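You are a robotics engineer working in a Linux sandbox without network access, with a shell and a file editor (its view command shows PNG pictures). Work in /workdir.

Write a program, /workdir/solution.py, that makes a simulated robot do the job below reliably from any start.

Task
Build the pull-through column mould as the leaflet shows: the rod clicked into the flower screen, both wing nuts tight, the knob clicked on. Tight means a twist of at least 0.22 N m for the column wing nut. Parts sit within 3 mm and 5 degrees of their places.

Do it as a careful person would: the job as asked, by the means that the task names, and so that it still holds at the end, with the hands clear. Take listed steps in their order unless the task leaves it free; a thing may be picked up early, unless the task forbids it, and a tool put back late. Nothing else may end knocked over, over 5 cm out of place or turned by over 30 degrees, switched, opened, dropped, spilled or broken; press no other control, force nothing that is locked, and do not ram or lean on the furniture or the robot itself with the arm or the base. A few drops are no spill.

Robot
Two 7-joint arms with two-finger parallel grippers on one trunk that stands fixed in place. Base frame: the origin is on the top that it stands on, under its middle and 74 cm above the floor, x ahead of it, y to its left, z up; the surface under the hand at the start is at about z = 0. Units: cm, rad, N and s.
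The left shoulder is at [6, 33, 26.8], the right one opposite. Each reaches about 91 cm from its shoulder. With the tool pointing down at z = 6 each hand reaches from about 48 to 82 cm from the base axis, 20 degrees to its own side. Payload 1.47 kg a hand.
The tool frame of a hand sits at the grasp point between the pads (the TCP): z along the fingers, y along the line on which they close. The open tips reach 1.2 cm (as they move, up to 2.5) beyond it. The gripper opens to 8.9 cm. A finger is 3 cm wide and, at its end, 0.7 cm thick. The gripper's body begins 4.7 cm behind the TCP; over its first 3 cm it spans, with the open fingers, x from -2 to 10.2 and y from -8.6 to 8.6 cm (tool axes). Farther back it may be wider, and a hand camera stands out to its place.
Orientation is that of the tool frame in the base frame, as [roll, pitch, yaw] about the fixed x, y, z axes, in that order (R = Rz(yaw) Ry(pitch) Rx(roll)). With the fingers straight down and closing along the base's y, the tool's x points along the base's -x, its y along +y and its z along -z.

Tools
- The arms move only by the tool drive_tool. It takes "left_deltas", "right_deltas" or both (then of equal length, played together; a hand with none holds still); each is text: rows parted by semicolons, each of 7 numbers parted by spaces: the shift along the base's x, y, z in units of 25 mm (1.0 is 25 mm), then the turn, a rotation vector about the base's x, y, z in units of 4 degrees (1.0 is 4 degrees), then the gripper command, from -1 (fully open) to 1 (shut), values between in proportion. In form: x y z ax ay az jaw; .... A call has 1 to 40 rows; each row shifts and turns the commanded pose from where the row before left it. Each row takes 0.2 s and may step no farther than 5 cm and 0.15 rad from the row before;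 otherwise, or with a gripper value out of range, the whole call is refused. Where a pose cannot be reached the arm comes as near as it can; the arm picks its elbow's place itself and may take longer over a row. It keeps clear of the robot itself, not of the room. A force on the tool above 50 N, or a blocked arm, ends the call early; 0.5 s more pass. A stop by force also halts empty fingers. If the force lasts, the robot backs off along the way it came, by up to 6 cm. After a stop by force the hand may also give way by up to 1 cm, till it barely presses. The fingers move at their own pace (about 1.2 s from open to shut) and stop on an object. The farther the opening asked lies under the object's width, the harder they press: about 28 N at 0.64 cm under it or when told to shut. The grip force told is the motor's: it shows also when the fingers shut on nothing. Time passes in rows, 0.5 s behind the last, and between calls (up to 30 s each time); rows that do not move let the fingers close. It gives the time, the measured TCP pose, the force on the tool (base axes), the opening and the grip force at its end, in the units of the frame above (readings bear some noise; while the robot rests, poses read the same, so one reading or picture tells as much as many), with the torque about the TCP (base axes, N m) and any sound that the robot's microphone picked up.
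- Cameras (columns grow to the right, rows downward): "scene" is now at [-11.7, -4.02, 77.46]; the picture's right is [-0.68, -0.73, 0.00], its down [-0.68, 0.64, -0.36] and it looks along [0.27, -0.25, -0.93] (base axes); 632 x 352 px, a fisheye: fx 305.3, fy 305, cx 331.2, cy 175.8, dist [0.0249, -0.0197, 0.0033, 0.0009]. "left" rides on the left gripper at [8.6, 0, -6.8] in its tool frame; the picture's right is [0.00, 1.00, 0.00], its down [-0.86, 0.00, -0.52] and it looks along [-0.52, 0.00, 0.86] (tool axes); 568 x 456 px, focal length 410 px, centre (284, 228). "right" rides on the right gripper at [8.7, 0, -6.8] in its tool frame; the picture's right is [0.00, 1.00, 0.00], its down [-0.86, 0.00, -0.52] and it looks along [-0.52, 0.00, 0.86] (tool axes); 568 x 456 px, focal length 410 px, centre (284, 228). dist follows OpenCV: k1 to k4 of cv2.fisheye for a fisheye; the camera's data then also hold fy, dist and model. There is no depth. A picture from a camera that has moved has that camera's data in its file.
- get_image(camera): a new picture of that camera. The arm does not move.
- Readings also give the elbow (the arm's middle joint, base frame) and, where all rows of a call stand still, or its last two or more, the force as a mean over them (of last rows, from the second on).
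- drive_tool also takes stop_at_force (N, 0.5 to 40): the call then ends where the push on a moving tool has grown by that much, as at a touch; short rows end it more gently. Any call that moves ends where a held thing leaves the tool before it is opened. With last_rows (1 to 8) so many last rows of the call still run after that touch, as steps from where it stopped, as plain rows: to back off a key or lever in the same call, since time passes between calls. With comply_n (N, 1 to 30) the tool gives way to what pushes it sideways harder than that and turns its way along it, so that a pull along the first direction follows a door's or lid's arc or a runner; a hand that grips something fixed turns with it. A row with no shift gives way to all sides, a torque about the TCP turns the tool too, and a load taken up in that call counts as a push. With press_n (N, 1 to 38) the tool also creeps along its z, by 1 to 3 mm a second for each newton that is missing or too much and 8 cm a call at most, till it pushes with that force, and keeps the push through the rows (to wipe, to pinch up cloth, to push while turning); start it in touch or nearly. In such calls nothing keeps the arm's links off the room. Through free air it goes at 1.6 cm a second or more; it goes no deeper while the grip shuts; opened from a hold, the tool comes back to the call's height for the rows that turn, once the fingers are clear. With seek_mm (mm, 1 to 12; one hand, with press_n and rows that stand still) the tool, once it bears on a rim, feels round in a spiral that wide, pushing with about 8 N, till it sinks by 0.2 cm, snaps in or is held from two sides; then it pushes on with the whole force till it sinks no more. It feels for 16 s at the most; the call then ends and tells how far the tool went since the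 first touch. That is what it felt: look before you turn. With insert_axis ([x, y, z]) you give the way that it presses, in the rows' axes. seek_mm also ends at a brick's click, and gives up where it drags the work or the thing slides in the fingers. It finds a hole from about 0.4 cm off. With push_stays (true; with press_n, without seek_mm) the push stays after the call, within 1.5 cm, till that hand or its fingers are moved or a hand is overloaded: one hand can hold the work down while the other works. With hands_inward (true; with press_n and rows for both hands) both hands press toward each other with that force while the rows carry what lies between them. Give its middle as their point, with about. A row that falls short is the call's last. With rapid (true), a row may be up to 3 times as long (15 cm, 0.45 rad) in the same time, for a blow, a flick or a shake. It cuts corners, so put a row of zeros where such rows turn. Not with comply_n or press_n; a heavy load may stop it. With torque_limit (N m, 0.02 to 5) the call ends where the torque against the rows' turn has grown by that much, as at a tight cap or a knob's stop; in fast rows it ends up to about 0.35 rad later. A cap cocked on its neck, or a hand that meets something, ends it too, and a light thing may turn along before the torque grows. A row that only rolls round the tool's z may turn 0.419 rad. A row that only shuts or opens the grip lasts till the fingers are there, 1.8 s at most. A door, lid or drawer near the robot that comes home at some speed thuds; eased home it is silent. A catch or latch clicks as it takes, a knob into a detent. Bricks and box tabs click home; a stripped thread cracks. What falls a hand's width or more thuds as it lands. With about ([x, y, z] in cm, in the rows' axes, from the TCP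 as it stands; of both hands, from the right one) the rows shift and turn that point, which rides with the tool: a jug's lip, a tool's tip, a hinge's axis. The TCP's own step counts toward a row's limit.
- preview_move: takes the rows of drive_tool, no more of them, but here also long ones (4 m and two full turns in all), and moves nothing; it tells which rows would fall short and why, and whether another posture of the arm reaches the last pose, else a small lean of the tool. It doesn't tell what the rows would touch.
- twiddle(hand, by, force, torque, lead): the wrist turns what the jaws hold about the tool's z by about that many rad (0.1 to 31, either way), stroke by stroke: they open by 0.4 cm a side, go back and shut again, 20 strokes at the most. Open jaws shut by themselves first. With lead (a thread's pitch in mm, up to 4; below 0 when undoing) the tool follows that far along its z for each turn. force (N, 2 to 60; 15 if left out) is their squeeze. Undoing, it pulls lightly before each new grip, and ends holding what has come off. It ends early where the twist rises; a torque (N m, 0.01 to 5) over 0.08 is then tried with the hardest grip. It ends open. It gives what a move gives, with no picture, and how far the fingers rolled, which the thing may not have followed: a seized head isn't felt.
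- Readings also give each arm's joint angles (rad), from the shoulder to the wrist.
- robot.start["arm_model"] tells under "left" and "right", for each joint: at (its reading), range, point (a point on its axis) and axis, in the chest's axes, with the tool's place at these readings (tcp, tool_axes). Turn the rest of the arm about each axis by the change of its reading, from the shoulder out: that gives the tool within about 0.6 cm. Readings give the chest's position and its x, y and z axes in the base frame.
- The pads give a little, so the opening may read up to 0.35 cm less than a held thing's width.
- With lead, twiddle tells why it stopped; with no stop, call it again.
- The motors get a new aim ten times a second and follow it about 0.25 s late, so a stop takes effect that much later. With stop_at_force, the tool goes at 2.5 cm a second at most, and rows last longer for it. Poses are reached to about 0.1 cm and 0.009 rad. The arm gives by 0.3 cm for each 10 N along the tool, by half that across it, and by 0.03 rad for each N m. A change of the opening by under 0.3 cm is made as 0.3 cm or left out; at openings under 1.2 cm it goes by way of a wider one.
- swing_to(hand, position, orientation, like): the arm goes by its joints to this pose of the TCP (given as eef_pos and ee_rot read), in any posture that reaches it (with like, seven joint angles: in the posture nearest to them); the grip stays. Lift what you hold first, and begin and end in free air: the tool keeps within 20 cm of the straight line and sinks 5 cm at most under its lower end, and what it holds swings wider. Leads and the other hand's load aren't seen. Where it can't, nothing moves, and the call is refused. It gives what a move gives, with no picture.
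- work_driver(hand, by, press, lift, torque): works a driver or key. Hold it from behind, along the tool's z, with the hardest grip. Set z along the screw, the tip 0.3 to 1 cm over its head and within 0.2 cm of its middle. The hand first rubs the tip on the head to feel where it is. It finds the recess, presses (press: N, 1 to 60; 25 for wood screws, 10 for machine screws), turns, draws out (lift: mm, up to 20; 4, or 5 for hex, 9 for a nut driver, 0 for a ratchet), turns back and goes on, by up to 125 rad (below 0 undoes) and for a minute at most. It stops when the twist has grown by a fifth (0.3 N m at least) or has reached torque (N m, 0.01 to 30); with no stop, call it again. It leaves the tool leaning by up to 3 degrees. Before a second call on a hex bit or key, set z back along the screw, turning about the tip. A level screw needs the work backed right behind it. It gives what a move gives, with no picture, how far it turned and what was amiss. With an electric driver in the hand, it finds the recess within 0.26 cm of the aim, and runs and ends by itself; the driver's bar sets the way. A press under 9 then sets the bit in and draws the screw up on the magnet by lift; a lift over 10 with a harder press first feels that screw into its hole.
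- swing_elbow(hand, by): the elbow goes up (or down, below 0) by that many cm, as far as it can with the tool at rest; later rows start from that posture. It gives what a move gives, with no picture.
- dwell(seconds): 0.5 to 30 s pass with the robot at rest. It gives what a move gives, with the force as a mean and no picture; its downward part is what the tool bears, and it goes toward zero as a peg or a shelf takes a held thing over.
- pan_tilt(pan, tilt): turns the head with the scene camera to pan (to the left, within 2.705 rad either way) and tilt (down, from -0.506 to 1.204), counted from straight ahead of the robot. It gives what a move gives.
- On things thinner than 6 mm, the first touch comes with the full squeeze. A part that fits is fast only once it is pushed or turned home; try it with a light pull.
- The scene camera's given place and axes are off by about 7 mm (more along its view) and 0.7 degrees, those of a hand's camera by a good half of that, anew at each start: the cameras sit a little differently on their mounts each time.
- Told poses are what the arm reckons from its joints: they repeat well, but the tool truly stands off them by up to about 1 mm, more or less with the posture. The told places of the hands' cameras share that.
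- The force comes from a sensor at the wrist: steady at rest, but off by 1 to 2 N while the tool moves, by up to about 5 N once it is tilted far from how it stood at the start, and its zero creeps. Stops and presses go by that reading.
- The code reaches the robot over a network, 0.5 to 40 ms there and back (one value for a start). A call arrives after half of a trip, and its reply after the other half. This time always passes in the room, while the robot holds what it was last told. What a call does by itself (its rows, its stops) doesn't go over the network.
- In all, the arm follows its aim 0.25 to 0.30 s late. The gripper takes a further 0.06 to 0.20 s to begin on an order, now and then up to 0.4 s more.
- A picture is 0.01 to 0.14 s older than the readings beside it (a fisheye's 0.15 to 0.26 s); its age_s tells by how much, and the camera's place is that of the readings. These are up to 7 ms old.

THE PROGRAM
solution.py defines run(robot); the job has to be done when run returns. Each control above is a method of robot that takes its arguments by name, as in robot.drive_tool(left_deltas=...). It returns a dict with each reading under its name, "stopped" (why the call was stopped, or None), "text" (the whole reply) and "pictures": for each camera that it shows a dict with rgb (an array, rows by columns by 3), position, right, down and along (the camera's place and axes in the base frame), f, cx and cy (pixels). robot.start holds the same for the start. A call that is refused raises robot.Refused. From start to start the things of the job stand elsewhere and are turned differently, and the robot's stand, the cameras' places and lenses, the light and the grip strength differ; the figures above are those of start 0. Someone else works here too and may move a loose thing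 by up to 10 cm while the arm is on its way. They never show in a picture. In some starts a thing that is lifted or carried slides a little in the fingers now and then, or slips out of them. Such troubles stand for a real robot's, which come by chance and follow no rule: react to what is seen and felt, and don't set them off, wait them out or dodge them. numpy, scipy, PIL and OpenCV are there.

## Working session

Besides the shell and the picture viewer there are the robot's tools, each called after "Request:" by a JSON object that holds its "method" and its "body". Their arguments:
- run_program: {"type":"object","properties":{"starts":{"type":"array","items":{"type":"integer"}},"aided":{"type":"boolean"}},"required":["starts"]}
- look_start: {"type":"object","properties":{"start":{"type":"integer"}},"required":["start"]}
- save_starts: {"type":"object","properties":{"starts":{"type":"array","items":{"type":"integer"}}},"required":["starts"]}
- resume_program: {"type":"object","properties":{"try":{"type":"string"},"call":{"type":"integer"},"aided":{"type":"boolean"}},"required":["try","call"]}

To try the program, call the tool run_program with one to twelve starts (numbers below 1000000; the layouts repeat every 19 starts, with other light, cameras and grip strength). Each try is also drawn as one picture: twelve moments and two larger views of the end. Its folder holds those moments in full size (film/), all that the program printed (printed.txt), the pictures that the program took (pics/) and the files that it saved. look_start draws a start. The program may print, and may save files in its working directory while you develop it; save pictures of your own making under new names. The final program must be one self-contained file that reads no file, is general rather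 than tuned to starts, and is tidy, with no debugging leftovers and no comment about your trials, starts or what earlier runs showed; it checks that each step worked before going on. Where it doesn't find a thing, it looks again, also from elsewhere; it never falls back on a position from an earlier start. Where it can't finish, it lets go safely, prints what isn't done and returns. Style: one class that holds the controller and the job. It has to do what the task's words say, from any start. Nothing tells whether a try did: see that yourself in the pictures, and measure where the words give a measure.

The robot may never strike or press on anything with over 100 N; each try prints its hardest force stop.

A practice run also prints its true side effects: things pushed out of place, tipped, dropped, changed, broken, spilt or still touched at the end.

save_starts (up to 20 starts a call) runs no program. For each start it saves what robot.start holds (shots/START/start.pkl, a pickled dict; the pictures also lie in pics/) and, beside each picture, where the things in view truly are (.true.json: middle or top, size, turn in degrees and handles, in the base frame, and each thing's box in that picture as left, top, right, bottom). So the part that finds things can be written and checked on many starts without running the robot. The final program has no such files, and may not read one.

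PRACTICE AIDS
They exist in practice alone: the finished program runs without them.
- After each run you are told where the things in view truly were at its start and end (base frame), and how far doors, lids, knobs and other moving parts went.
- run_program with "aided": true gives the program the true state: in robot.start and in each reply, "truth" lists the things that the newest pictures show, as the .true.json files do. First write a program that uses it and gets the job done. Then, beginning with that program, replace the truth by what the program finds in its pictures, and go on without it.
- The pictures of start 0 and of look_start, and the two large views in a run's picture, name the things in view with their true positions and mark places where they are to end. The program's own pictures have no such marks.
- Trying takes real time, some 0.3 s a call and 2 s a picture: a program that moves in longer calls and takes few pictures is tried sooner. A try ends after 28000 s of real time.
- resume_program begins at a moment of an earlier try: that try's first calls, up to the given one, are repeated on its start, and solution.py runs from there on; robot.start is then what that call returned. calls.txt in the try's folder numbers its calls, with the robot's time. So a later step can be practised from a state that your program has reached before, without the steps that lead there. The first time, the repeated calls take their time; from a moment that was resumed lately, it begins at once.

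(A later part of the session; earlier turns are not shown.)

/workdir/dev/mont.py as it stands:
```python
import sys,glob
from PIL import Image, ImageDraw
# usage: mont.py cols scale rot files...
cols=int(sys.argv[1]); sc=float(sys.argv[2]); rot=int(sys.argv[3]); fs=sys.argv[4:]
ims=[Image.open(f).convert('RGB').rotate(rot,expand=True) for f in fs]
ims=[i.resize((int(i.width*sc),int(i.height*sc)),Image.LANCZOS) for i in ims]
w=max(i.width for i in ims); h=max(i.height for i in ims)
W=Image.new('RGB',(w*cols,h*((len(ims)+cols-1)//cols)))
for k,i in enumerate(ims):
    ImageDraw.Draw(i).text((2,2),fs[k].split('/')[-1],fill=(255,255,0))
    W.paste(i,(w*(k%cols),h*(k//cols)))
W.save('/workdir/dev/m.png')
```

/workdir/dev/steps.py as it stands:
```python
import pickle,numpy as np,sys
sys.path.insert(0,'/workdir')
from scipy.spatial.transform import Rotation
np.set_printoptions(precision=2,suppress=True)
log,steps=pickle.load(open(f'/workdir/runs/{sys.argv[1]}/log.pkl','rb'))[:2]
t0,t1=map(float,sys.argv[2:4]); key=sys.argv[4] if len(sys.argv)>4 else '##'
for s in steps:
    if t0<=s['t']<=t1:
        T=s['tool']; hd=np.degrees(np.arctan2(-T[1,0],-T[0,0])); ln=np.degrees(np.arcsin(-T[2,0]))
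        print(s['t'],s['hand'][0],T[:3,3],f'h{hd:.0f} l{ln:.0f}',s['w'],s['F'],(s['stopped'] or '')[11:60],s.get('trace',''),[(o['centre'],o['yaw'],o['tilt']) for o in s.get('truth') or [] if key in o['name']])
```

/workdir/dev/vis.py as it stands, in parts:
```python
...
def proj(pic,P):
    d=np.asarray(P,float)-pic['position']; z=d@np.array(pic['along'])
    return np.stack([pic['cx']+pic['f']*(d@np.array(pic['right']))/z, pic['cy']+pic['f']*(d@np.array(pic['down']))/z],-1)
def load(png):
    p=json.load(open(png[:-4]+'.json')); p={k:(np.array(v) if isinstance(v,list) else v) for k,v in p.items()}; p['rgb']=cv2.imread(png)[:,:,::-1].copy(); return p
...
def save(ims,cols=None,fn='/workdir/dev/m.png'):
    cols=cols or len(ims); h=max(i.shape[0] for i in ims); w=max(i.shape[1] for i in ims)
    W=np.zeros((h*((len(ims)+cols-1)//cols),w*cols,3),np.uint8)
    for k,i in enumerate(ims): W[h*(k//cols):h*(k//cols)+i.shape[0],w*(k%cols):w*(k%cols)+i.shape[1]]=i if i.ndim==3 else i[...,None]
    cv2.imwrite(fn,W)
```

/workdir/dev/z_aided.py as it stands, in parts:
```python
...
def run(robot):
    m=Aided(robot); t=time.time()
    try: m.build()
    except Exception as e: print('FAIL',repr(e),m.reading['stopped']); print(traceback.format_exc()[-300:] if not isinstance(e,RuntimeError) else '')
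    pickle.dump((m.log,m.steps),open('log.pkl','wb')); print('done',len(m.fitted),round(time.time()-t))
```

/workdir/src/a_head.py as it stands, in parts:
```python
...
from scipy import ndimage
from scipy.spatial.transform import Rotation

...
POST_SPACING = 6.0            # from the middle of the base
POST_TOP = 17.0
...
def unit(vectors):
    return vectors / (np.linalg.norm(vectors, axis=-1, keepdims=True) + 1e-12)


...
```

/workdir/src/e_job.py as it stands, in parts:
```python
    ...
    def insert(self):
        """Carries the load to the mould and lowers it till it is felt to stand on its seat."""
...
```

```bash
cd /workdir && python3 dev/steps.py 021_start10 138 200 tube; python3 dev/steps.py 021_start11 140 200 tube; python3 dev/steps.py 021_start7 193 210 bar;  python3 dev/steps.py 020_start3 158 178 tube; python3 - <<'E'
import pickle
for n in (9,13,0):
    s=pickle.load(open(f'shots/{n}/start.pkl','rb')); print({k:s[k] for k in s if k.endswith(('pos','angles','elbow'))})
E
```

```text
138.0 r [ 33.23 -33.84  19.59] h174 l-0 0.76 [0.7, -0.2, 0.7]   [([37.9, -16.2, 6.0], -31.0, 0)]
138.9 r [ 33.23 -33.86  19.58] h174 l-0 2.16 [0.1, 0.1, 0.4]   [([37.9, -16.2, 6.0], -31.0, 0)]
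140.1 r [ 33.21 -33.86  25.21] h174 l-0 2.16 [0.3, 0.0, 0.0]  [('grip', 'tube', (0, 0.0), True)] [([37.9, -16.2, 6.0], -31.0, 0)]
141.8 r [ 33.22 -33.86  25.19] h174 l-0 7.64 [0.1, -0.1, -0.1]   [([37.9, -16.2, 6.0], -31.0, 0)]
144.8 r [ 37.86 -16.22  16.19] h-151 l-0 7.64 [-0.1, -0.2, -0.1]   [([37.9, -16.2, 6.0], -31.0, 0)]
145.6 r [ 37.9  -16.19  15.23] h-151 l-0 7.64 [0.2, -0.4, 0.1]   [([37.9, -16.2, 6.0], -31.0, 0)]
147.9 r [ 37.88 -16.22  10.76] h-151 l-0 7.64 [0.3, -0.4, 0.2]   [([37.9, -16.2, 6.0], -31.0, 0)]
148.7 r [ 37.91 -16.21  10.38] h-151 l-0 7.64 [0.3, -0.2, 0.3]   [([37.9, -16.2, 6.0], -31.0, 0)]
150.0 r [ 37.9  -16.21  10.38] h-151 l-0 5.75 [0.2, -0.2, 0.1]   [([37.9, -16.2, 6.0], -31.0, 0)]
151.6 r [ 37.84 -16.17  14.95] h-151 l-0 5.67 [0.4, -0.1, -0.9]   [([37.9, -16.2, 7.8], -27.0, 1)]
154.9 r [39.03 -2.78 13.01] h-151 l-1 5.67 [-2.0, -2.2, 11.4]   [([39.1, -2.7, 6.0], -27.0, 0)]
140.0 r [30.49 -6.88 19.65] h-138 l-0 0.8 [0.0, -0.4, 11.6]   [([49.2, -9.6, 6.0], -78.0, 0)]
141.2 r [30.5  -6.86 19.53] h-138 l-1 0.8 [0.1, -0.8, 13.7]  [('push',)] [([49.2, -9.6, 6.0], -78.0, 0)]
141.9 r [30.33 -7.05 19.54] h-138 l-0 0.8 [0.4, 0.0, 0.3]   [([49.2, -9.6, 6.0], -78.0, 0)]
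143.1 r [30.31 -7.06 19.51] h-138 l-0 2.15 [0.1, -0.1, -0.1]   [([49.2, -9.6, 6.0], -78.0, 0)]
144.3 r [30.25 -7.14 25.06] h-138 l-0 2.15 [0.0, -0.1, -0.1]  [('grip', 'tube', (-35.0, 0.0), False)] [([49.2, -9.6, 6.0], -78.0, 0)]
146.3 r [30.27 -7.12 25.06] h-138 l-0 7.6 [0.0, -0.1, 0.1]   [([49.2, -9.6, 6.0], -78.0, 0)]
149.1 r [ 47.99 -10.23  16.63] h-153 l-35 7.6 [0.0, 0.1, -0.1]   [([49.2, -9.6, 6.0], -78.0, 0)]
149.9 r [ 48.04 -10.23  15.68] h-153 l-35 7.6 [-0.1, 0.4, -0.2]   [([49.2, -9.6, 6.0], -78.0, 0)]
152.4 r [ 48.1  -10.26  11.22] h-153 l-35 7.6 [0.3, -0.1, 0.2]   [([49.2, -9.6, 6.0], -78.0, 0)]
153.3 r [ 48.02 -10.18  10.88] h-153 l-35 7.6 [0.3, 0.4, 0.0]   [([49.2, -9.6, 6.0], -78.0, 0)]
154.1 r [ 48.   -10.2   10.85] h-153 l-35 7.6 [0.1, 0.4, 0.1]   [([49.2, -9.6, 6.0], -78.0, 0)]
154.8 r [ 48.11 -10.2   10.84] h-153 l-35 7.6 [0.0, 0.2, -0.2]   [([49.2, -9.6, 6.0], -78.0, 0)]
155.6 r [ 48.11 -10.2   10.84] h-153 l-35 7.6 [0.0, -0.1, 0.0]   [([49.2, -9.6, 6.0], -78.0, 0)]
156.3 r [ 48.03 -10.21  10.94] h-153 l-35 7.6 [-0.2, -0.1, -0.3]   [([49.2, -9.6, 6.0], -78.0, 0)]
157.7 r [ 48.03 -10.21  10.94] h-153 l-35 5.75 [-0.4, -0.3, 0.0]   [([49.2, -9.6, 6.0], -78.0, 0)]
159.3 r [ 48.16 -10.27  15.52] h-153 l-35 5.75 [1.6, -0.7, -0.1]   [([49.3, -9.6, 10.6], -78.0, 0)]
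193.5 r [ 40.94 -19.15  24.23] h-143 l18 2.2 [-0.2, -0.4, -0.6]   [([40.3, -19.6, 21.8], 37.0, 0)]
199.3 r [ 40.96 -19.09  19.55] h-142 l18 2.2 [-0.2, -0.1, -1.3] row 26 (right hand): the force on the tool change [('gap', 'bar', np.float64(2.7368920961488534))] [([40.4, -19.6, 17.1], 38.0, 0)]
202.0 r [ 40.9  -19.16  24.87] h-142 l18 2.2 [0.0, -0.2, -1.1]   [([40.3, -19.6, 22.4], 38.0, 0)]
202.8 r [ 40.89 -19.15  24.45] h-142 l18 2.2 [-0.1, 0.2, -0.5]   [([40.3, -19.6, 22.0], 38.0, 0)]
158.9 r [31.71 -9.03 33.17] h-101 l-35 5.77 [-0.2, 0.7, -1.3]   [([31.9, -7.7, 28.3], 153.0, 0)]
159.7 r [31.7  -9.02 33.17] h-101 l-35 5.77 [-0.1, 0.5, -1.5]   [([31.9, -7.7, 28.3], 153.0, 0)]
167.5 r [31.67 -9.05 15.36] h-101 l-35 5.77 [-0.4, 0.4, -1.4]   [([31.9, -7.8, 10.5], 153.0, 0)]
168.2 r [31.59 -8.96 14.88] h-101 l-35 5.77 [-0.3, 0.3, -1.6]   [([31.8, -7.7, 10.0], 153.0, 0)]
170.6 r [31.62 -8.93 13.48] h-101 l-35 5.77 [-0.6, 0.4, -1.2] row 9 (right hand): the force on the tool changed  [([31.8, -7.7, 8.6], 153.0, 1)]
172.0 r [31.59 -9.01 15.39] h-102 l-35 5.77 [-0.3, 0.0, -1.3]   [([31.8, -7.7, 10.5], 153.0, 0)]
172.8 r [31.61 -9.01 14.92] h-102 l-35 5.77 [-0.4, 0.4, -1.3]   [([31.8, -7.7, 10.1], 153.0, 0)]
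176.2 r [31.59 -9.01 12.69] h-102 l-35 5.77 [-0.2, 0.6, -0.3] row 14 (right hand): the force on the tool change  [([31.8, -7.7, 7.8], 153.0, 0)]
177.3 r [31.59 -9.01 12.69] h-102 l-35 7.2 [-0.3, 0.1, -0.5]   [([31.7, -7.8, 7.8], 153.0, 0)]
{'left_eef_pos': [49.75, 0.6, 26.42], 'left_joint angles': [0.319, 0.248, 0.361, 1.644, -0.089, 1.267, -2.442], 'left_elbow': [16.68, 27.49, 54.0], 'right_eef_pos': [40.69, -49.52, 28.75], 'right_joint angles': [-1.196, -0.408, 0.637, 2.185, 0.248, 1.3, 2.473], 'right_elbow': [6.11, -24.61, 55.4]}
{'left_eef_pos': [39.1, -2.87, 30.83], 'left_joint angles': [0.747, 0.028, 0.082, 1.777, -0.003, 1.335, -2.311], 'left_elbow': [10.19, 28.61, 55.9], 'right_eef_pos': [42.52, -48.68, 27.6], 'right_joint angles': [-1.274, -0.386, 0.75, 2.173, 0.272, 1.267, 2.496], 'right_elbow': [7.32, -24.78, 55.39]}
{'left_eef_pos': [38.86, -4.3, 28.58], 'left_joint angles': [0.757, 0.065, 0.094, 1.799, -0.007, 1.279, -2.288], 'left_elbow': [10.79, 27.78, 55.71], 'right_eef_pos': [40.02, -50.08, 29.86], 'right_joint angles': [-1.096, -0.394, 0.529, 2.169, 0.201, 1.323, 2.491], 'right_elbow': [5.1, -25.49, 55.61]}
```

```bash
cd /workdir && cat > dev/data.py <<'E'
import pickle,glob,json,sys,numpy as np,cv2
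sys.path.insert(0,'/workdir')
np.set_printoptions(precision=2,suppress=True,linewidth=170)
TRUE={'base':'column mould base','plug':'silicone end plug','screen':'flower screen','tube':'mould tube','bar':'guide bar','rod':'pull rod','knob':'pull knob','nut':'column wing nut','rest':'rod rest'}
def load(png):
    p=json.load(open(png[:-4]+'.json')); p={k:(np.array(v) if isinstance(v,list) else v) for k,v in p.items()}; p['rgb']=cv2.imread(png)[:,:,::-1].copy(); return p
def run_log(run):
    log=pickle.load(open(f'/workdir/runs/{run}/log.pkl','rb'))[0]
    fs=sorted((f for f in glob.glob(f'/workdir/runs/{run}/pics/*.png') if '/000_' not in f),key=lambda f:int(f.split('/')[-1].split('_')[0]))
    assert len(fs)==len(log),(len(fs),len(log))
    for l,f in zip(log,fs): l['file']=f
    return log
RUNS=[f'020_start{s}' for s in (1,2,3,4,5)]+[f'021_start{s}' for s in (6,7,8,10,11,12,14,15,16,17,18)]
E
python3 - <<'E'
import sys; sys.path.insert(0,'dev')
from data import *
import subprocess
fs=[run_log(r)[4]['file'] for r in RUNS]
subprocess.run(['python3','dev/mont.py','4','0.8','180']+fs)
E
```

```text
(no output)
```

View /workdir/dev/m.png

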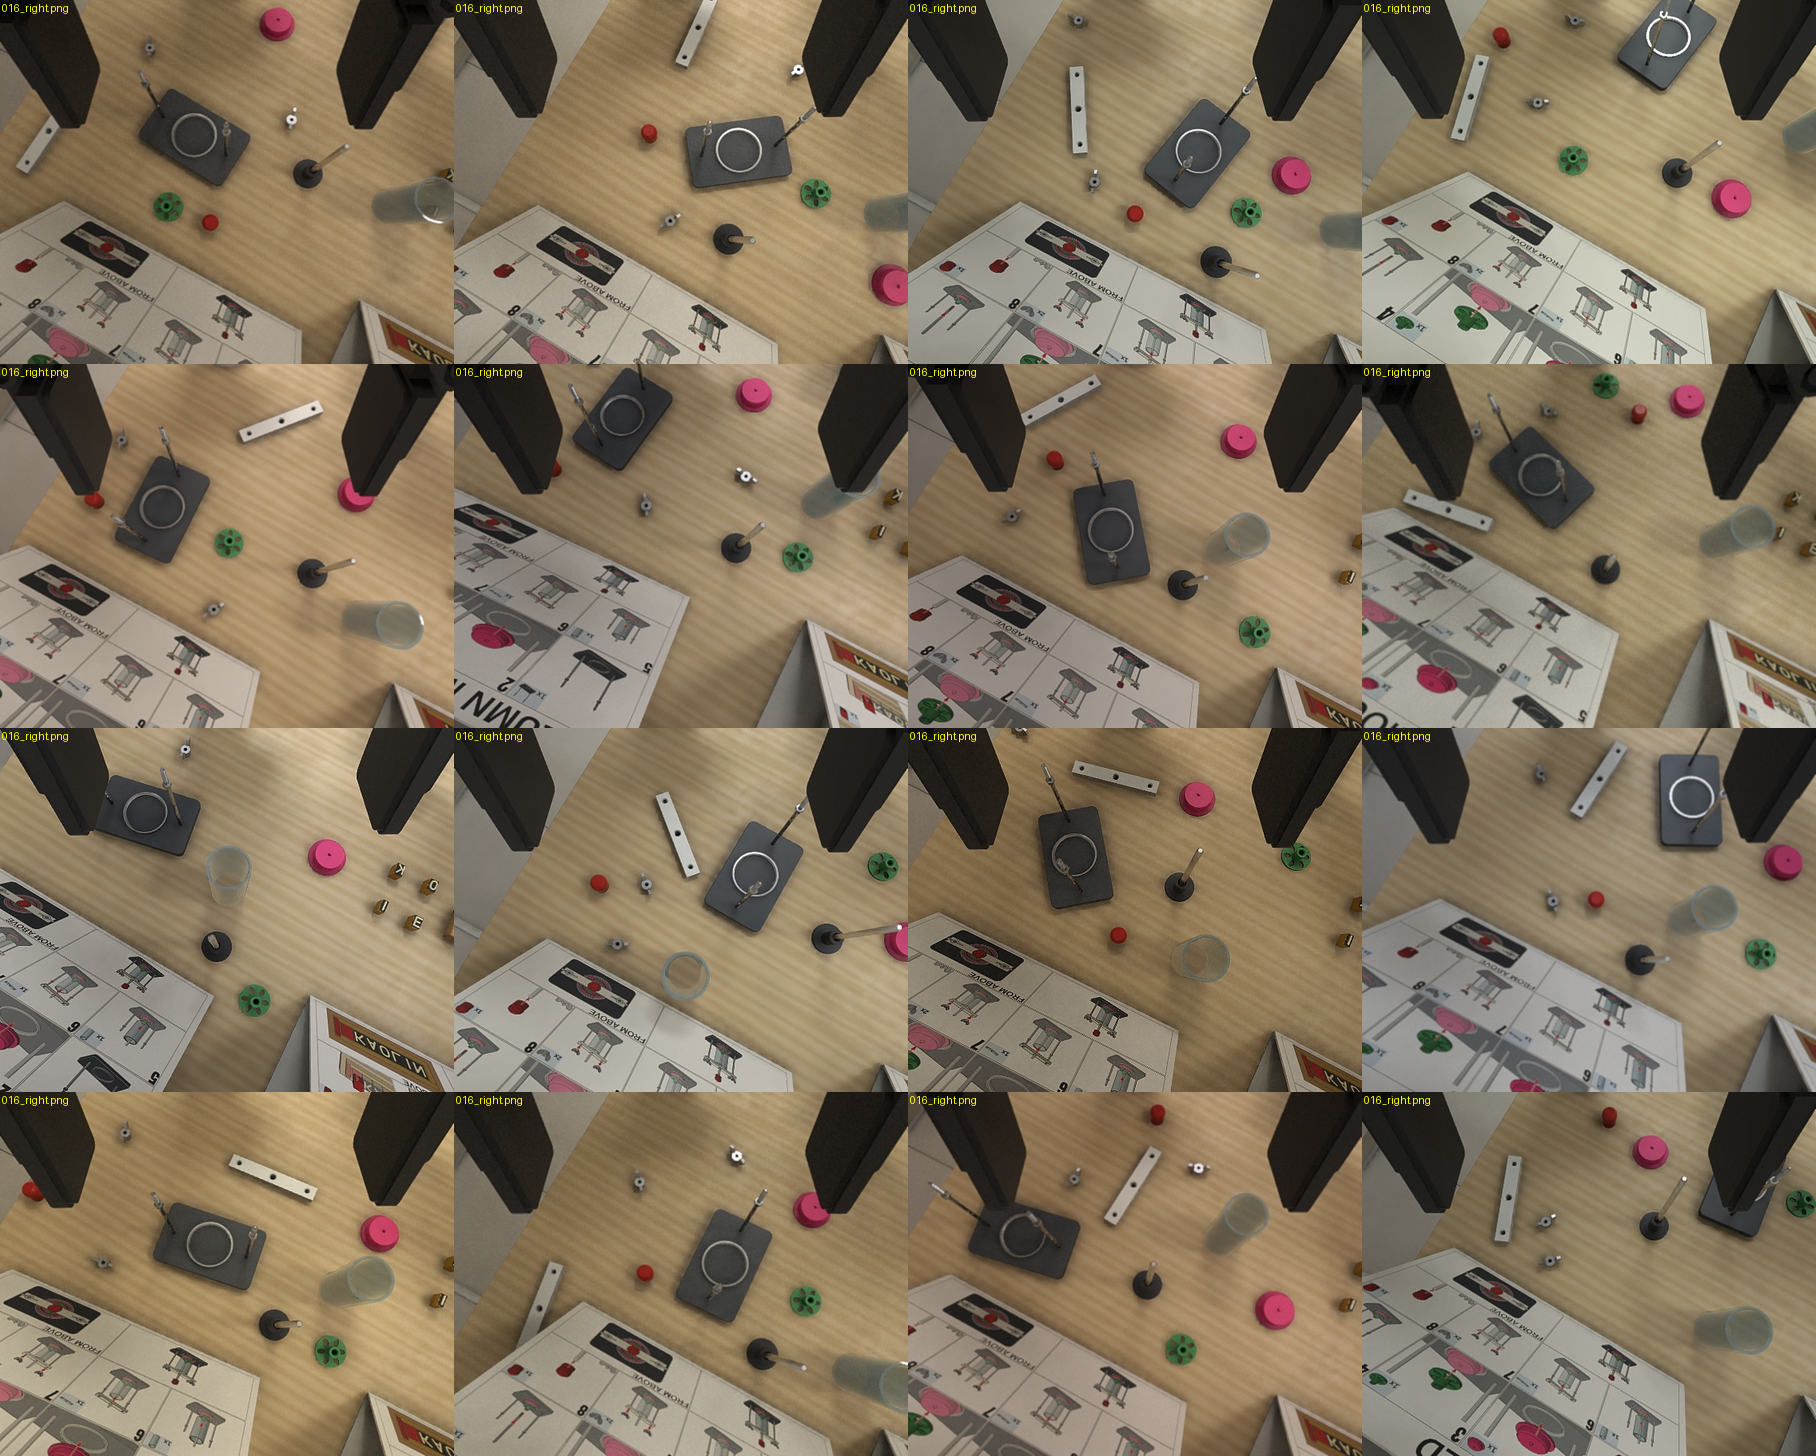

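```bash
cd /workdir && cat > dev/t1.py <<'E'
import sys; sys.path.insert(0,'/workdir/dev')
from data import *
from vis import proj,save
from solution import *
out=[]
for r in RUNS:
    L=[l for l in run_log(r) if l['tag']=='survey' and l['hand']!='scene']
    T={}
    for l in run_log(r)[:7]:
        for o in l['truth']: T[o['name'],tuple(o['centre'])]=o
    res={}
    for l in L:
        p=load(l['file']); g=np.log(cv2.GaussianBlur(p['rgb'].astype(np.float32),(0,0),.8)+8)
        F=np.dstack([g.mean(2),g[...,0]-g[...,2],g[...,0]+g[...,2]-2*g[...,1]])
        def at(P):
            uv=np.round(proj(p,P)-.5).astype(int); ok=(uv[:,0]>=0)&(uv[:,0]<568)&(uv[:,1]>=0)&(uv[:,1]<280); return F[uv[ok,1],uv[ok,0]]
        W=at(np.array([(x,y,0) for x in range(15,45) for y in range(-45,20)])); w=np.median(W,0); res.setdefault('wood',[]).append(w[None])
        res.setdefault('fing',[]).append(F[400:440,60:100].reshape(-1,3)-w)
        res.setdefault('w5',[]).append(np.percentile(W,20,0)[None]-w)
        for o in T.values():
            k=[k for k,v in TRUE.items() if v==o['name']]
            if not k: continue
            k=k[0]; rad,z=dict(base=(2,1.4),plug=(1.5,1.7),screen=(.7,1.5),tube=(2.,6),bar=(.85,1.2),rod=(0,15),knob=(.5,2.8),nut=(.58,1.2),rest=(1.8,.5))[k]
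            res.setdefault(k,[]).append(at(np.array([(o['centre'][0]+rad*np.cos(a),o['centre'][1]+rad*np.sin(a),z) for a in np.arange(0,6.28,.3)]))-w)
    print(r[9:].rjust(2),' '.join(f"{k[:4]}"+str(np.round(100*np.median(np.vstack(res[k]),0)).astype(int)).replace('[','[').replace('  ',' ') for k in ('wood','w5','fing','base','rest','bar','nut','tube','plug','screen','knob') if len(np.vstack(res[k]))))
E
python3 dev/t1.py
```

```text
 1 wood[486 47 -13] w5[-22 -4 -1] fing[-125 -23  9] base[-80 -43 12] rest[-95 -35 12] bar[ 24 -33  9] nut[-20 -26 10] tube[-15 -23  2] scre[-67 -45 -91] knob[-73 92 110]
 2 wood[492 45 -15] w5[-13 -7 -1] fing[-125 -23  9] base[-56 -43 12] rest[-113 -37  14] nut[ 2 -35 12] tube[-13 -17  3] plug[-25 19 166] scre[-48 -44 -84] knob[-75 99 127]
 3 wood[488 37 -15] w5[-15 -15 -1] fing[-124 -24  8] base[-56 -44 12] rest[-108 -38  12] bar[ 34 -34 10] nut[ 2 -34 11] tube[-10 -17  2] plug[-16 18 159] scre[-46 -44 -89] knob[-67 93 123]
 4 wood[492 38 -17] w5[-13 -3 -1] fing[-127 -24  9] base[-48 -45 12] rest[-101 -39  13] bar[ 15 -33  9] nut[-19 -35 11] tube[-21 -9  2] plug[-20 17 162] scre[-65 -45 -81] knob[-67 71 107]
 5 wood[492 45 -10] w5[-19 -6 -1] fing[-127 -23  9] base[-69 -42 12] rest[-102 -36  14] bar[ 34 -36 10] nut[-12 -28 10] tube[-16 -20  3] plug[-21 17 168] scre[-46 -44 -85] knob[-75 87 115]
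 6 wood[494 38 -10] w5[-19 -3 -1] fing[-119 -20  9] base[-100 -43  12] rest[-99 -35 12] nut[-29 -29 11] tube[-16 -20  2] scre[-69 -42 -84] knob[-79 83 114]
 7 wood[490 41 -9] w5[-21 -4 -1] fing[-116 -19  9] base[-75 -43 12] rest[-96 -35 12] bar[ 6 -31 10] nut[-38 -21  9] tube[-18 -20  1] plug[ -6 15 161] scre[-72 -43 -92] knob[-77 79 110]
 8 wood[489 38 -15] w5[-26 -4 -1] fing[-135 -22  9] base[-79 -43 12] rest[-97 -34 12] bar[ 18 -32  9] nut[-43 -25  8] tube[-16 -22  2] knob[-55 58 101]
10 wood[495 34 -11] w5[-18 -3 -1] fing[-113 -20  8] base[-84 -42 11] rest[-116 -30  11] bar[ 38 -32  9] nut[-20 -23  8] tube[-26 -8  1] plug[-10 16 161] scre[-91 -46 -93] knob[-61 80 113]
11 wood[487 37 -13] w5[-17 -4 -1] fing[-125 -23  9] base[-59 -44 12] rest[-97 -38 13] bar[ 40 -35  9] nut[ -4 -33 11] tube[-21 -4  2] plug[-24 18 167] scre[-67 -43 -87] knob[-74 90 117]
12 wood[483 49 -15] w5[-20 -4 -1] fing[-126 -20  9] base[-67 -43 12] rest[-83 -36 13] bar[ 13 -32  9] nut[-14 -21  8] tube[-21 -24  4] plug[-11 15 157] scre[-59 -43 -82] knob[-76 94 117]
14 wood[489 32 -10] w5[-11 -3 -1] fing[-126 -23  9] base[-55 -44 12] rest[-112 -37  13] bar[ 18 -33  9] nut[ -4 -35 11] tube[-15 -23  2] plug[-32 21 173] scre[-66 -44 -92] knob[-64 83 119]
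15 wood[483 51 -18] w5[-15 -6 -1] fing[-123 -20  8] base[-68 -43 12] rest[-111 -35  12] bar[ 45 -36 10] nut[-10 -31 10] tube[-16 -22  2] plug[-14 18 162] scre[-76 -42 -90] knob[-76 90 118]
16 wood[480 46 -15] w5[-14 -8 -1] fing[-127 -23  8] base[-63 -44 12] rest[-110 -32  11] bar[ 16 -33  9] nut[ 12 -38 12] tube[-18 -25  3] plug[-20 17 170] scre[-57 -45 -88] knob[-71 93 119]
17 wood[489 48 -10] w5[-15 -4 -1] fing[-130 -18  8] base[-80 -41 12] rest[-97 -33 12] bar[ 26 -34 10] nut[-13 -32 12] tube[-17 -17  2] plug[-17 16 163] scre[-78 -46 -94]
18 wood[480 37 -14] w5[-11 -4 -1] fing[-126 -24  9] base[-73 -45 13] rest[-92 -39 14] bar[ 30 -33  9] nut[ -7 -34 11] tube[-14 -23  3] plug[-10 14 155] scre[-60 -47 -78]
```

```bash
cd /workdir && python3 - <<'E'
import sys; sys.path.insert(0,'dev')
from data import *
from vis import save
log=run_log('020_start3')
print([(i,l['tag'][:3],(l['name'] or '')[:6]) for i,l in enumerate(log)])
print(open(log[8]['file'][:-4]+'.json').read())
ims=[]
for i in (7,8,9):
    p=load(log[i]['file']); im=p['rgb'][250:456,40:300] 
    ims.append(cv2.resize(np.clip(im[...,::-1]*1.8,0,255).astype(np.uint8),None,fx=2.5,fy=2.5,interpolation=cv2.INTER_CUBIC))
save(ims)
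for l in log[1:60:4]:
    p=load(l['file']); g=np.log(p['rgb'].astype(float)+8); F=np.dstack([g.mean(2),g[...,0]-g[...,2],g[...,0]+g[...,2]-2*g[...,1]]); F=cv2.blur(F,(5,5)); w=(F[...,1]>.25)&(abs(F[...,2]+.15)<.1)
    print(l['tag'],l['hand'],np.median(F[w],0),w.mean().round(2),end=' | ')
E
```

```text
[(0, 'sur', ''), (1, 'sur', ''), (2, 'sur', ''), (3, 'sur', ''), (4, 'sur', ''), (5, 'sur', ''), (6, 'sur', ''), (7, 'cal', ''), (8, 'cal', ''), (9, 'cal', ''), (10, 'cal', ''), (11, 'loc', 'plug'), (12, 'loc', 'plug'), (13, 'hel', 'plug'), (14, 'hel', 'plug'), (15, 'hel', 'plug'), (16, 'loc', 'plug'), (17, 'loc', 'screen'), (18, 'loc', 'screen'), (19, 'hel', 'screen'), (20, 'hel', 'screen'), (21, 'hel', 'screen'), (22, 'loc', 'screen'), (23, 'loc', 'rod'), (24, 'loc', 'rod'), (25, 'hel', 'rod'), (26, 'hel', 'rod'), (27, 'hel', 'rod'), (28, 'loc', 'rod'), (29, 'loc', 'tube'), (30, 'loc', 'tube'), (31, 'hel', 'tube'), (32, 'hel', 'tube'), (33, 'hel', 'tube'), (34, 'hel', 'tube'), (35, 'loc', 'tube'), (36, 'loc', 'bar'), (37, 'loc', 'bar'), (38, 'hel', 'bar'), (39, 'hel', 'bar'), (40, 'hel', 'bar'), (41, 'loc', 'bar'), (42, 'cal', ''), (43, 'cal', ''), (44, 'cal', ''), (45, 'cal', ''), (46, 'loc', 'first '), (47, 'loc', 'first '), (48, 'hel', 'first '), (49, 'hel', 'first '), (50, 'hel', 'first '), (51, 'loc', 'first '), (52, 'loc', 'first '), (53, 'loc', 'first '), (54, 'loc', 'second'), (55, 'loc', 'second'), (56, 'hel', 'second'), (57, 'hel', 'second'), (58, 'hel', 'second'), (59, 'loc', 'second'), (60, 'loc', 'second'), (61, 'loc', 'second'), (62, 'loc', 'knob'), (63, 'loc', 'knob'), (64, 'hel', 'knob'), (65, 'hel', 'knob'), (66, 'hel', 'knob'), (67, 'loc', 'knob')]
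{"position": [40.44, -7.81, 37.77], "right": [-0.0123, -0.9999, -0.003], "down": [-0.8554, 0.0089, 0.5179], "along": [-0.5179, 0.0088, -0.8554], "f": 409.6, "cx": 284.0, "cy": 228.0, "age_s": 0.051}
survey right [ 4.83  0.38 -0.14] 0.26 | survey right [ 4.86  0.37 -0.14] 0.6 | calib right [ 4.87  0.39 -0.15] 0.59 | held right [ 4.87  0.38 -0.13] 0.66 | locate right [ 4.91  0.37 -0.14] 0.78 | held right [ 4.92  0.37 -0.15] 0.56 | held right [ 4.93  0.36 -0.14] 0.68 | locate right [ 4.85  0.38 -0.15] 0.81 | held right [ 4.83  0.38 -0.15] 0.65 | locate right [ 4.54  0.39 -0.14] 0.78 | locate right [ 4.84  0.36 -0.14] 0.53 | calib left [ 4.86  0.39 -0.14] 0.55 | held right [ 4.75  0.39 -0.15] 0.39 | locate right [ 4.84  0.37 -0.14] 0.71 | held right [ 4.86  0.38 -0.15] 0.63 | 
```

View /workdir/dev/m.png

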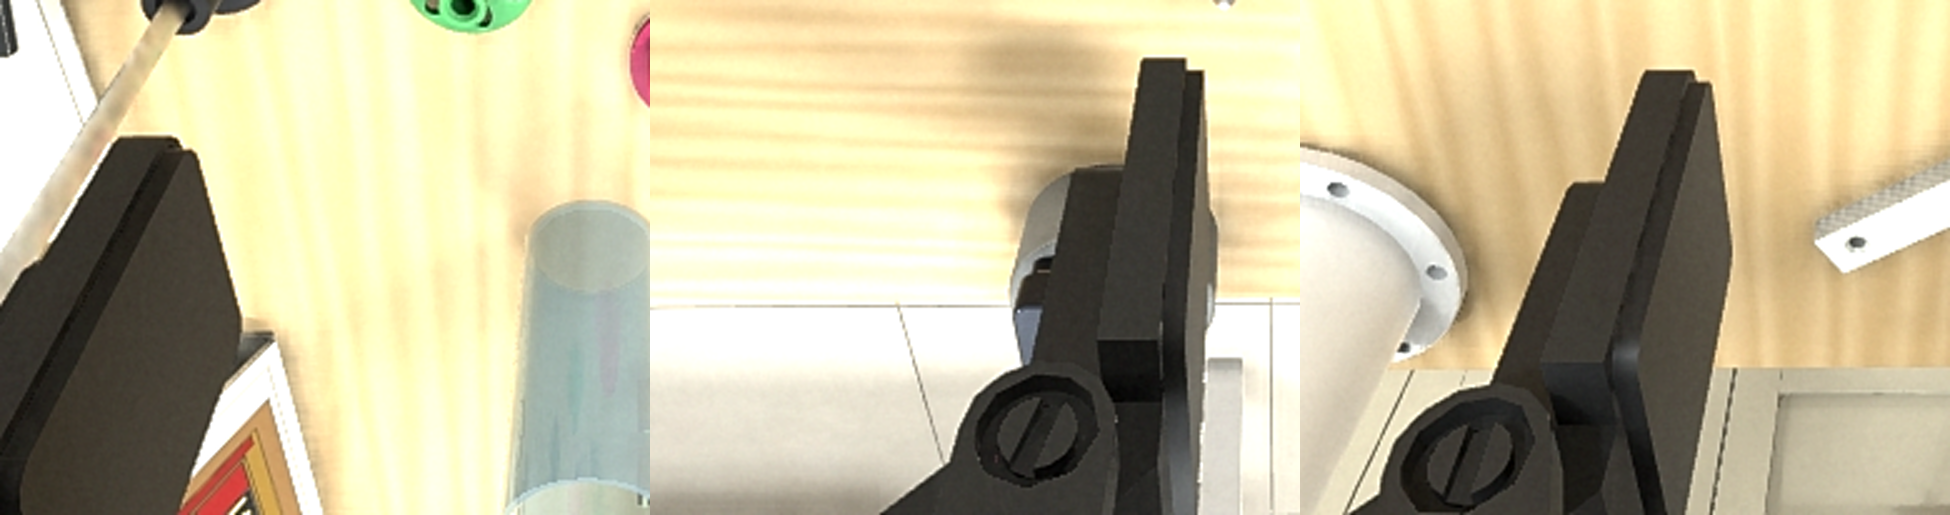

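```bash
cd /workdir && cat > src/b_shapes.py <<'E'
def lathe(*profile, x=0.0):
    """The corners of a round, upright body whose profile lists radius and height."""
    return [(x + r * np.cos(a), r * np.sin(a), z) for r, z in profile for a in np.radians(range(0, 360, 12))]


def prism(outline, *heights):
    return [(x, y, z) for x, y in outline for z in heights]


def shape(bodies, holes=(), spacing=0.3, clear=False):
    """What a camera can see of convex bodies and round holes: points on edges, with the faces beside them."""
    hulls = [ConvexHull(corners) for corners in bodies]
    edges = []
    for hull in hulls:
        for face, corner in product(range(hull.nsimplex), range(3)):
            other = hull.neighbors[face, corner]
            normals = hull.equations[[face, other], :3]
            if face < other and normals[0] @ normals[1] < 0.9999:
                edges.append((*hull.points[np.delete(hull.simplices[face], corner)], normals, normals[0] @ normals[1] < 0.6))
    for rim in map(np.array, holes):
        edges += [(a, b, [(0, 0, 1)] * 2, True) for a, b in zip(rim, np.roll(rim, 1, 0))]
    samples, offset = [], spacing / 2
    for a, b, normals, sharp in edges:
        length = np.linalg.norm(b - a)
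        samples += [(a + unit(b - a) * s, unit(b - a), normals, sharp) for s in np.arange(offset, length, spacing)]
        offset = (offset + 0.618 * spacing) % spacing
    points, tangents, normals, sharp = map(np.array, zip(*samples))
    return SimpleNamespace(points=points, tangents=tangents, normals=normals, sharp=sharp, clear=clear,
                           bodies=[hull.points for hull in hulls],
                           walls=[] if clear else [np.unique(hull.equations.round(4), axis=0) for hull in hulls])


def build_shapes():
    plate = [(np.sign(np.cos(a)) * 7.0 + np.cos(a), np.sign(np.sin(a)) * 4.0 + np.sin(a))
             for a in np.radians([q + a for q in range(0, 360, 90) for a in np.linspace(1, 89, 5)])]
    posts = [lathe(*profile, x=x) for x in (-POST_SPACING, POST_SPACING)
             for profile in ([(0.3, 1.4), (0.3, 16.6), (0.1, POST_TOP)], [(0.55, 13.2), (0.55, 13.7)])]
    wing = [(0.7, 0.2), (1.5, 0.6), (1.9, 1.5), (1.75, 2.0), (1.2, 2.0), (0.7, 1.2)]
    wings = [[(side * x, y, z) for x, z, y in prism(wing, -0.18, 0.18)] for side in (-1, 1)]
    return {
        "base": shape([prism(plate, 0.1, 1.28), lathe((3.62, 1.3), (3.62, 1.85))] + posts, [lathe((3.25, 1.85))], 0.4),
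        "plug": shape([lathe((3.1, 0), (3.1, 0.4)), lathe((2.5, 0.4), (2.5, 1.4), (2.35, 1.7))], spacing=0.2),
        "screen": shape([lathe((2.4, 0), (2.4, 0.35)), lathe((0.8, 0.3), (0.8, 2.2))], [lathe((0.5, 2.2))], 0.15),
        "rod": shape([lathe((0.22, 0), (0.4, 0.25), (0.4, 16.75), (0.22, 17.0))], spacing=0.15),
        "rest": shape([lathe((2.4, 0), (2.4, 0.5)), lathe((0.9, 0.5), (0.9, 3.5))], spacing=0.2),
        "tube": shape([lathe((2.9, 0), (2.9, 12.0))], [lathe((2.6, 12.0))], clear=True),
        "bar": shape([prism(product((-7.4, 7.4), (-1.1, 1.1)), 0, 1.2)],
                     [lathe((0.5, 1.2), x=x) for x in (-POST_SPACING, 0, POST_SPACING)], 0.2),
        "nut": shape([lathe((0.8, 0), (0.8, 1.2))] + wings, [lathe((0.33, 1.2))], 0.1),
        "knob": shape([lathe((1.2, 0), (1.2, 1.2)), lathe((1.2, 1.2), (1.35, 1.9), (1.15, 2.55), (0.75, 2.8))], spacing=0.08),
        "fingertip": shape([prism(product((-1.42, 1.42), (0, 0.2)), -3.7, -0.08),
                            prism(product((-1.5, 1.5), (0.2, 0.7)), -3.8, 0)], spacing=0.1),
    }


SHAPES = build_shapes()


E
sed -i 's/^from scipy.spatial.transform/from scipy.spatial import ConvexHull\nfrom scipy.spatial.transform/' src/a_head.py
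python3 - <<'E'
import sys; sys.path.insert(0,'dev')
from data import *
from vis import save,proj
ims=[]
def crop(l,key,half,dz=0):
    p=load(l['file']); c=[o for o in l['truth'] if o['name']==TRUE[key]]
    o=min(c,key=lambda o:np.linalg.norm(o['centre']-l['tool'][:3,3])); u,v=proj(p,np.array(o['centre'])+(0,0,dz))
    M=np.array([[-225/half,0,225+u*225/half],[0,-225/half,225+v*225/half]])
    ims.append(cv2.warpAffine(np.clip(p['rgb'][...,::-1]*1.25,0,255).astype(np.uint8),M,(450,450),flags=cv2.INTER_CUBIC))
a=run_log('020_start3'); b=run_log('020_start4'); c=run_log('021_start18')
crop(a[11],'plug',110); crop(a[17],'screen',90); crop(a[23],'rod',90,8); crop(a[26],'rod',60,-8.5)
crop(a[23],'rest',60); crop(a[46],'nut',60); crop([l for l in b if l['name']=='second nut'][0],'nut',70); crop([l for l in c if l['name']=='knob'][0],'knob',60)
crop(a[29],'tube',170); crop(a[36],'bar',200); crop(a[39],'bar',228); crop(a[7],'base',228,-3)
save(ims,4)
E
```

```text
(no output)
```

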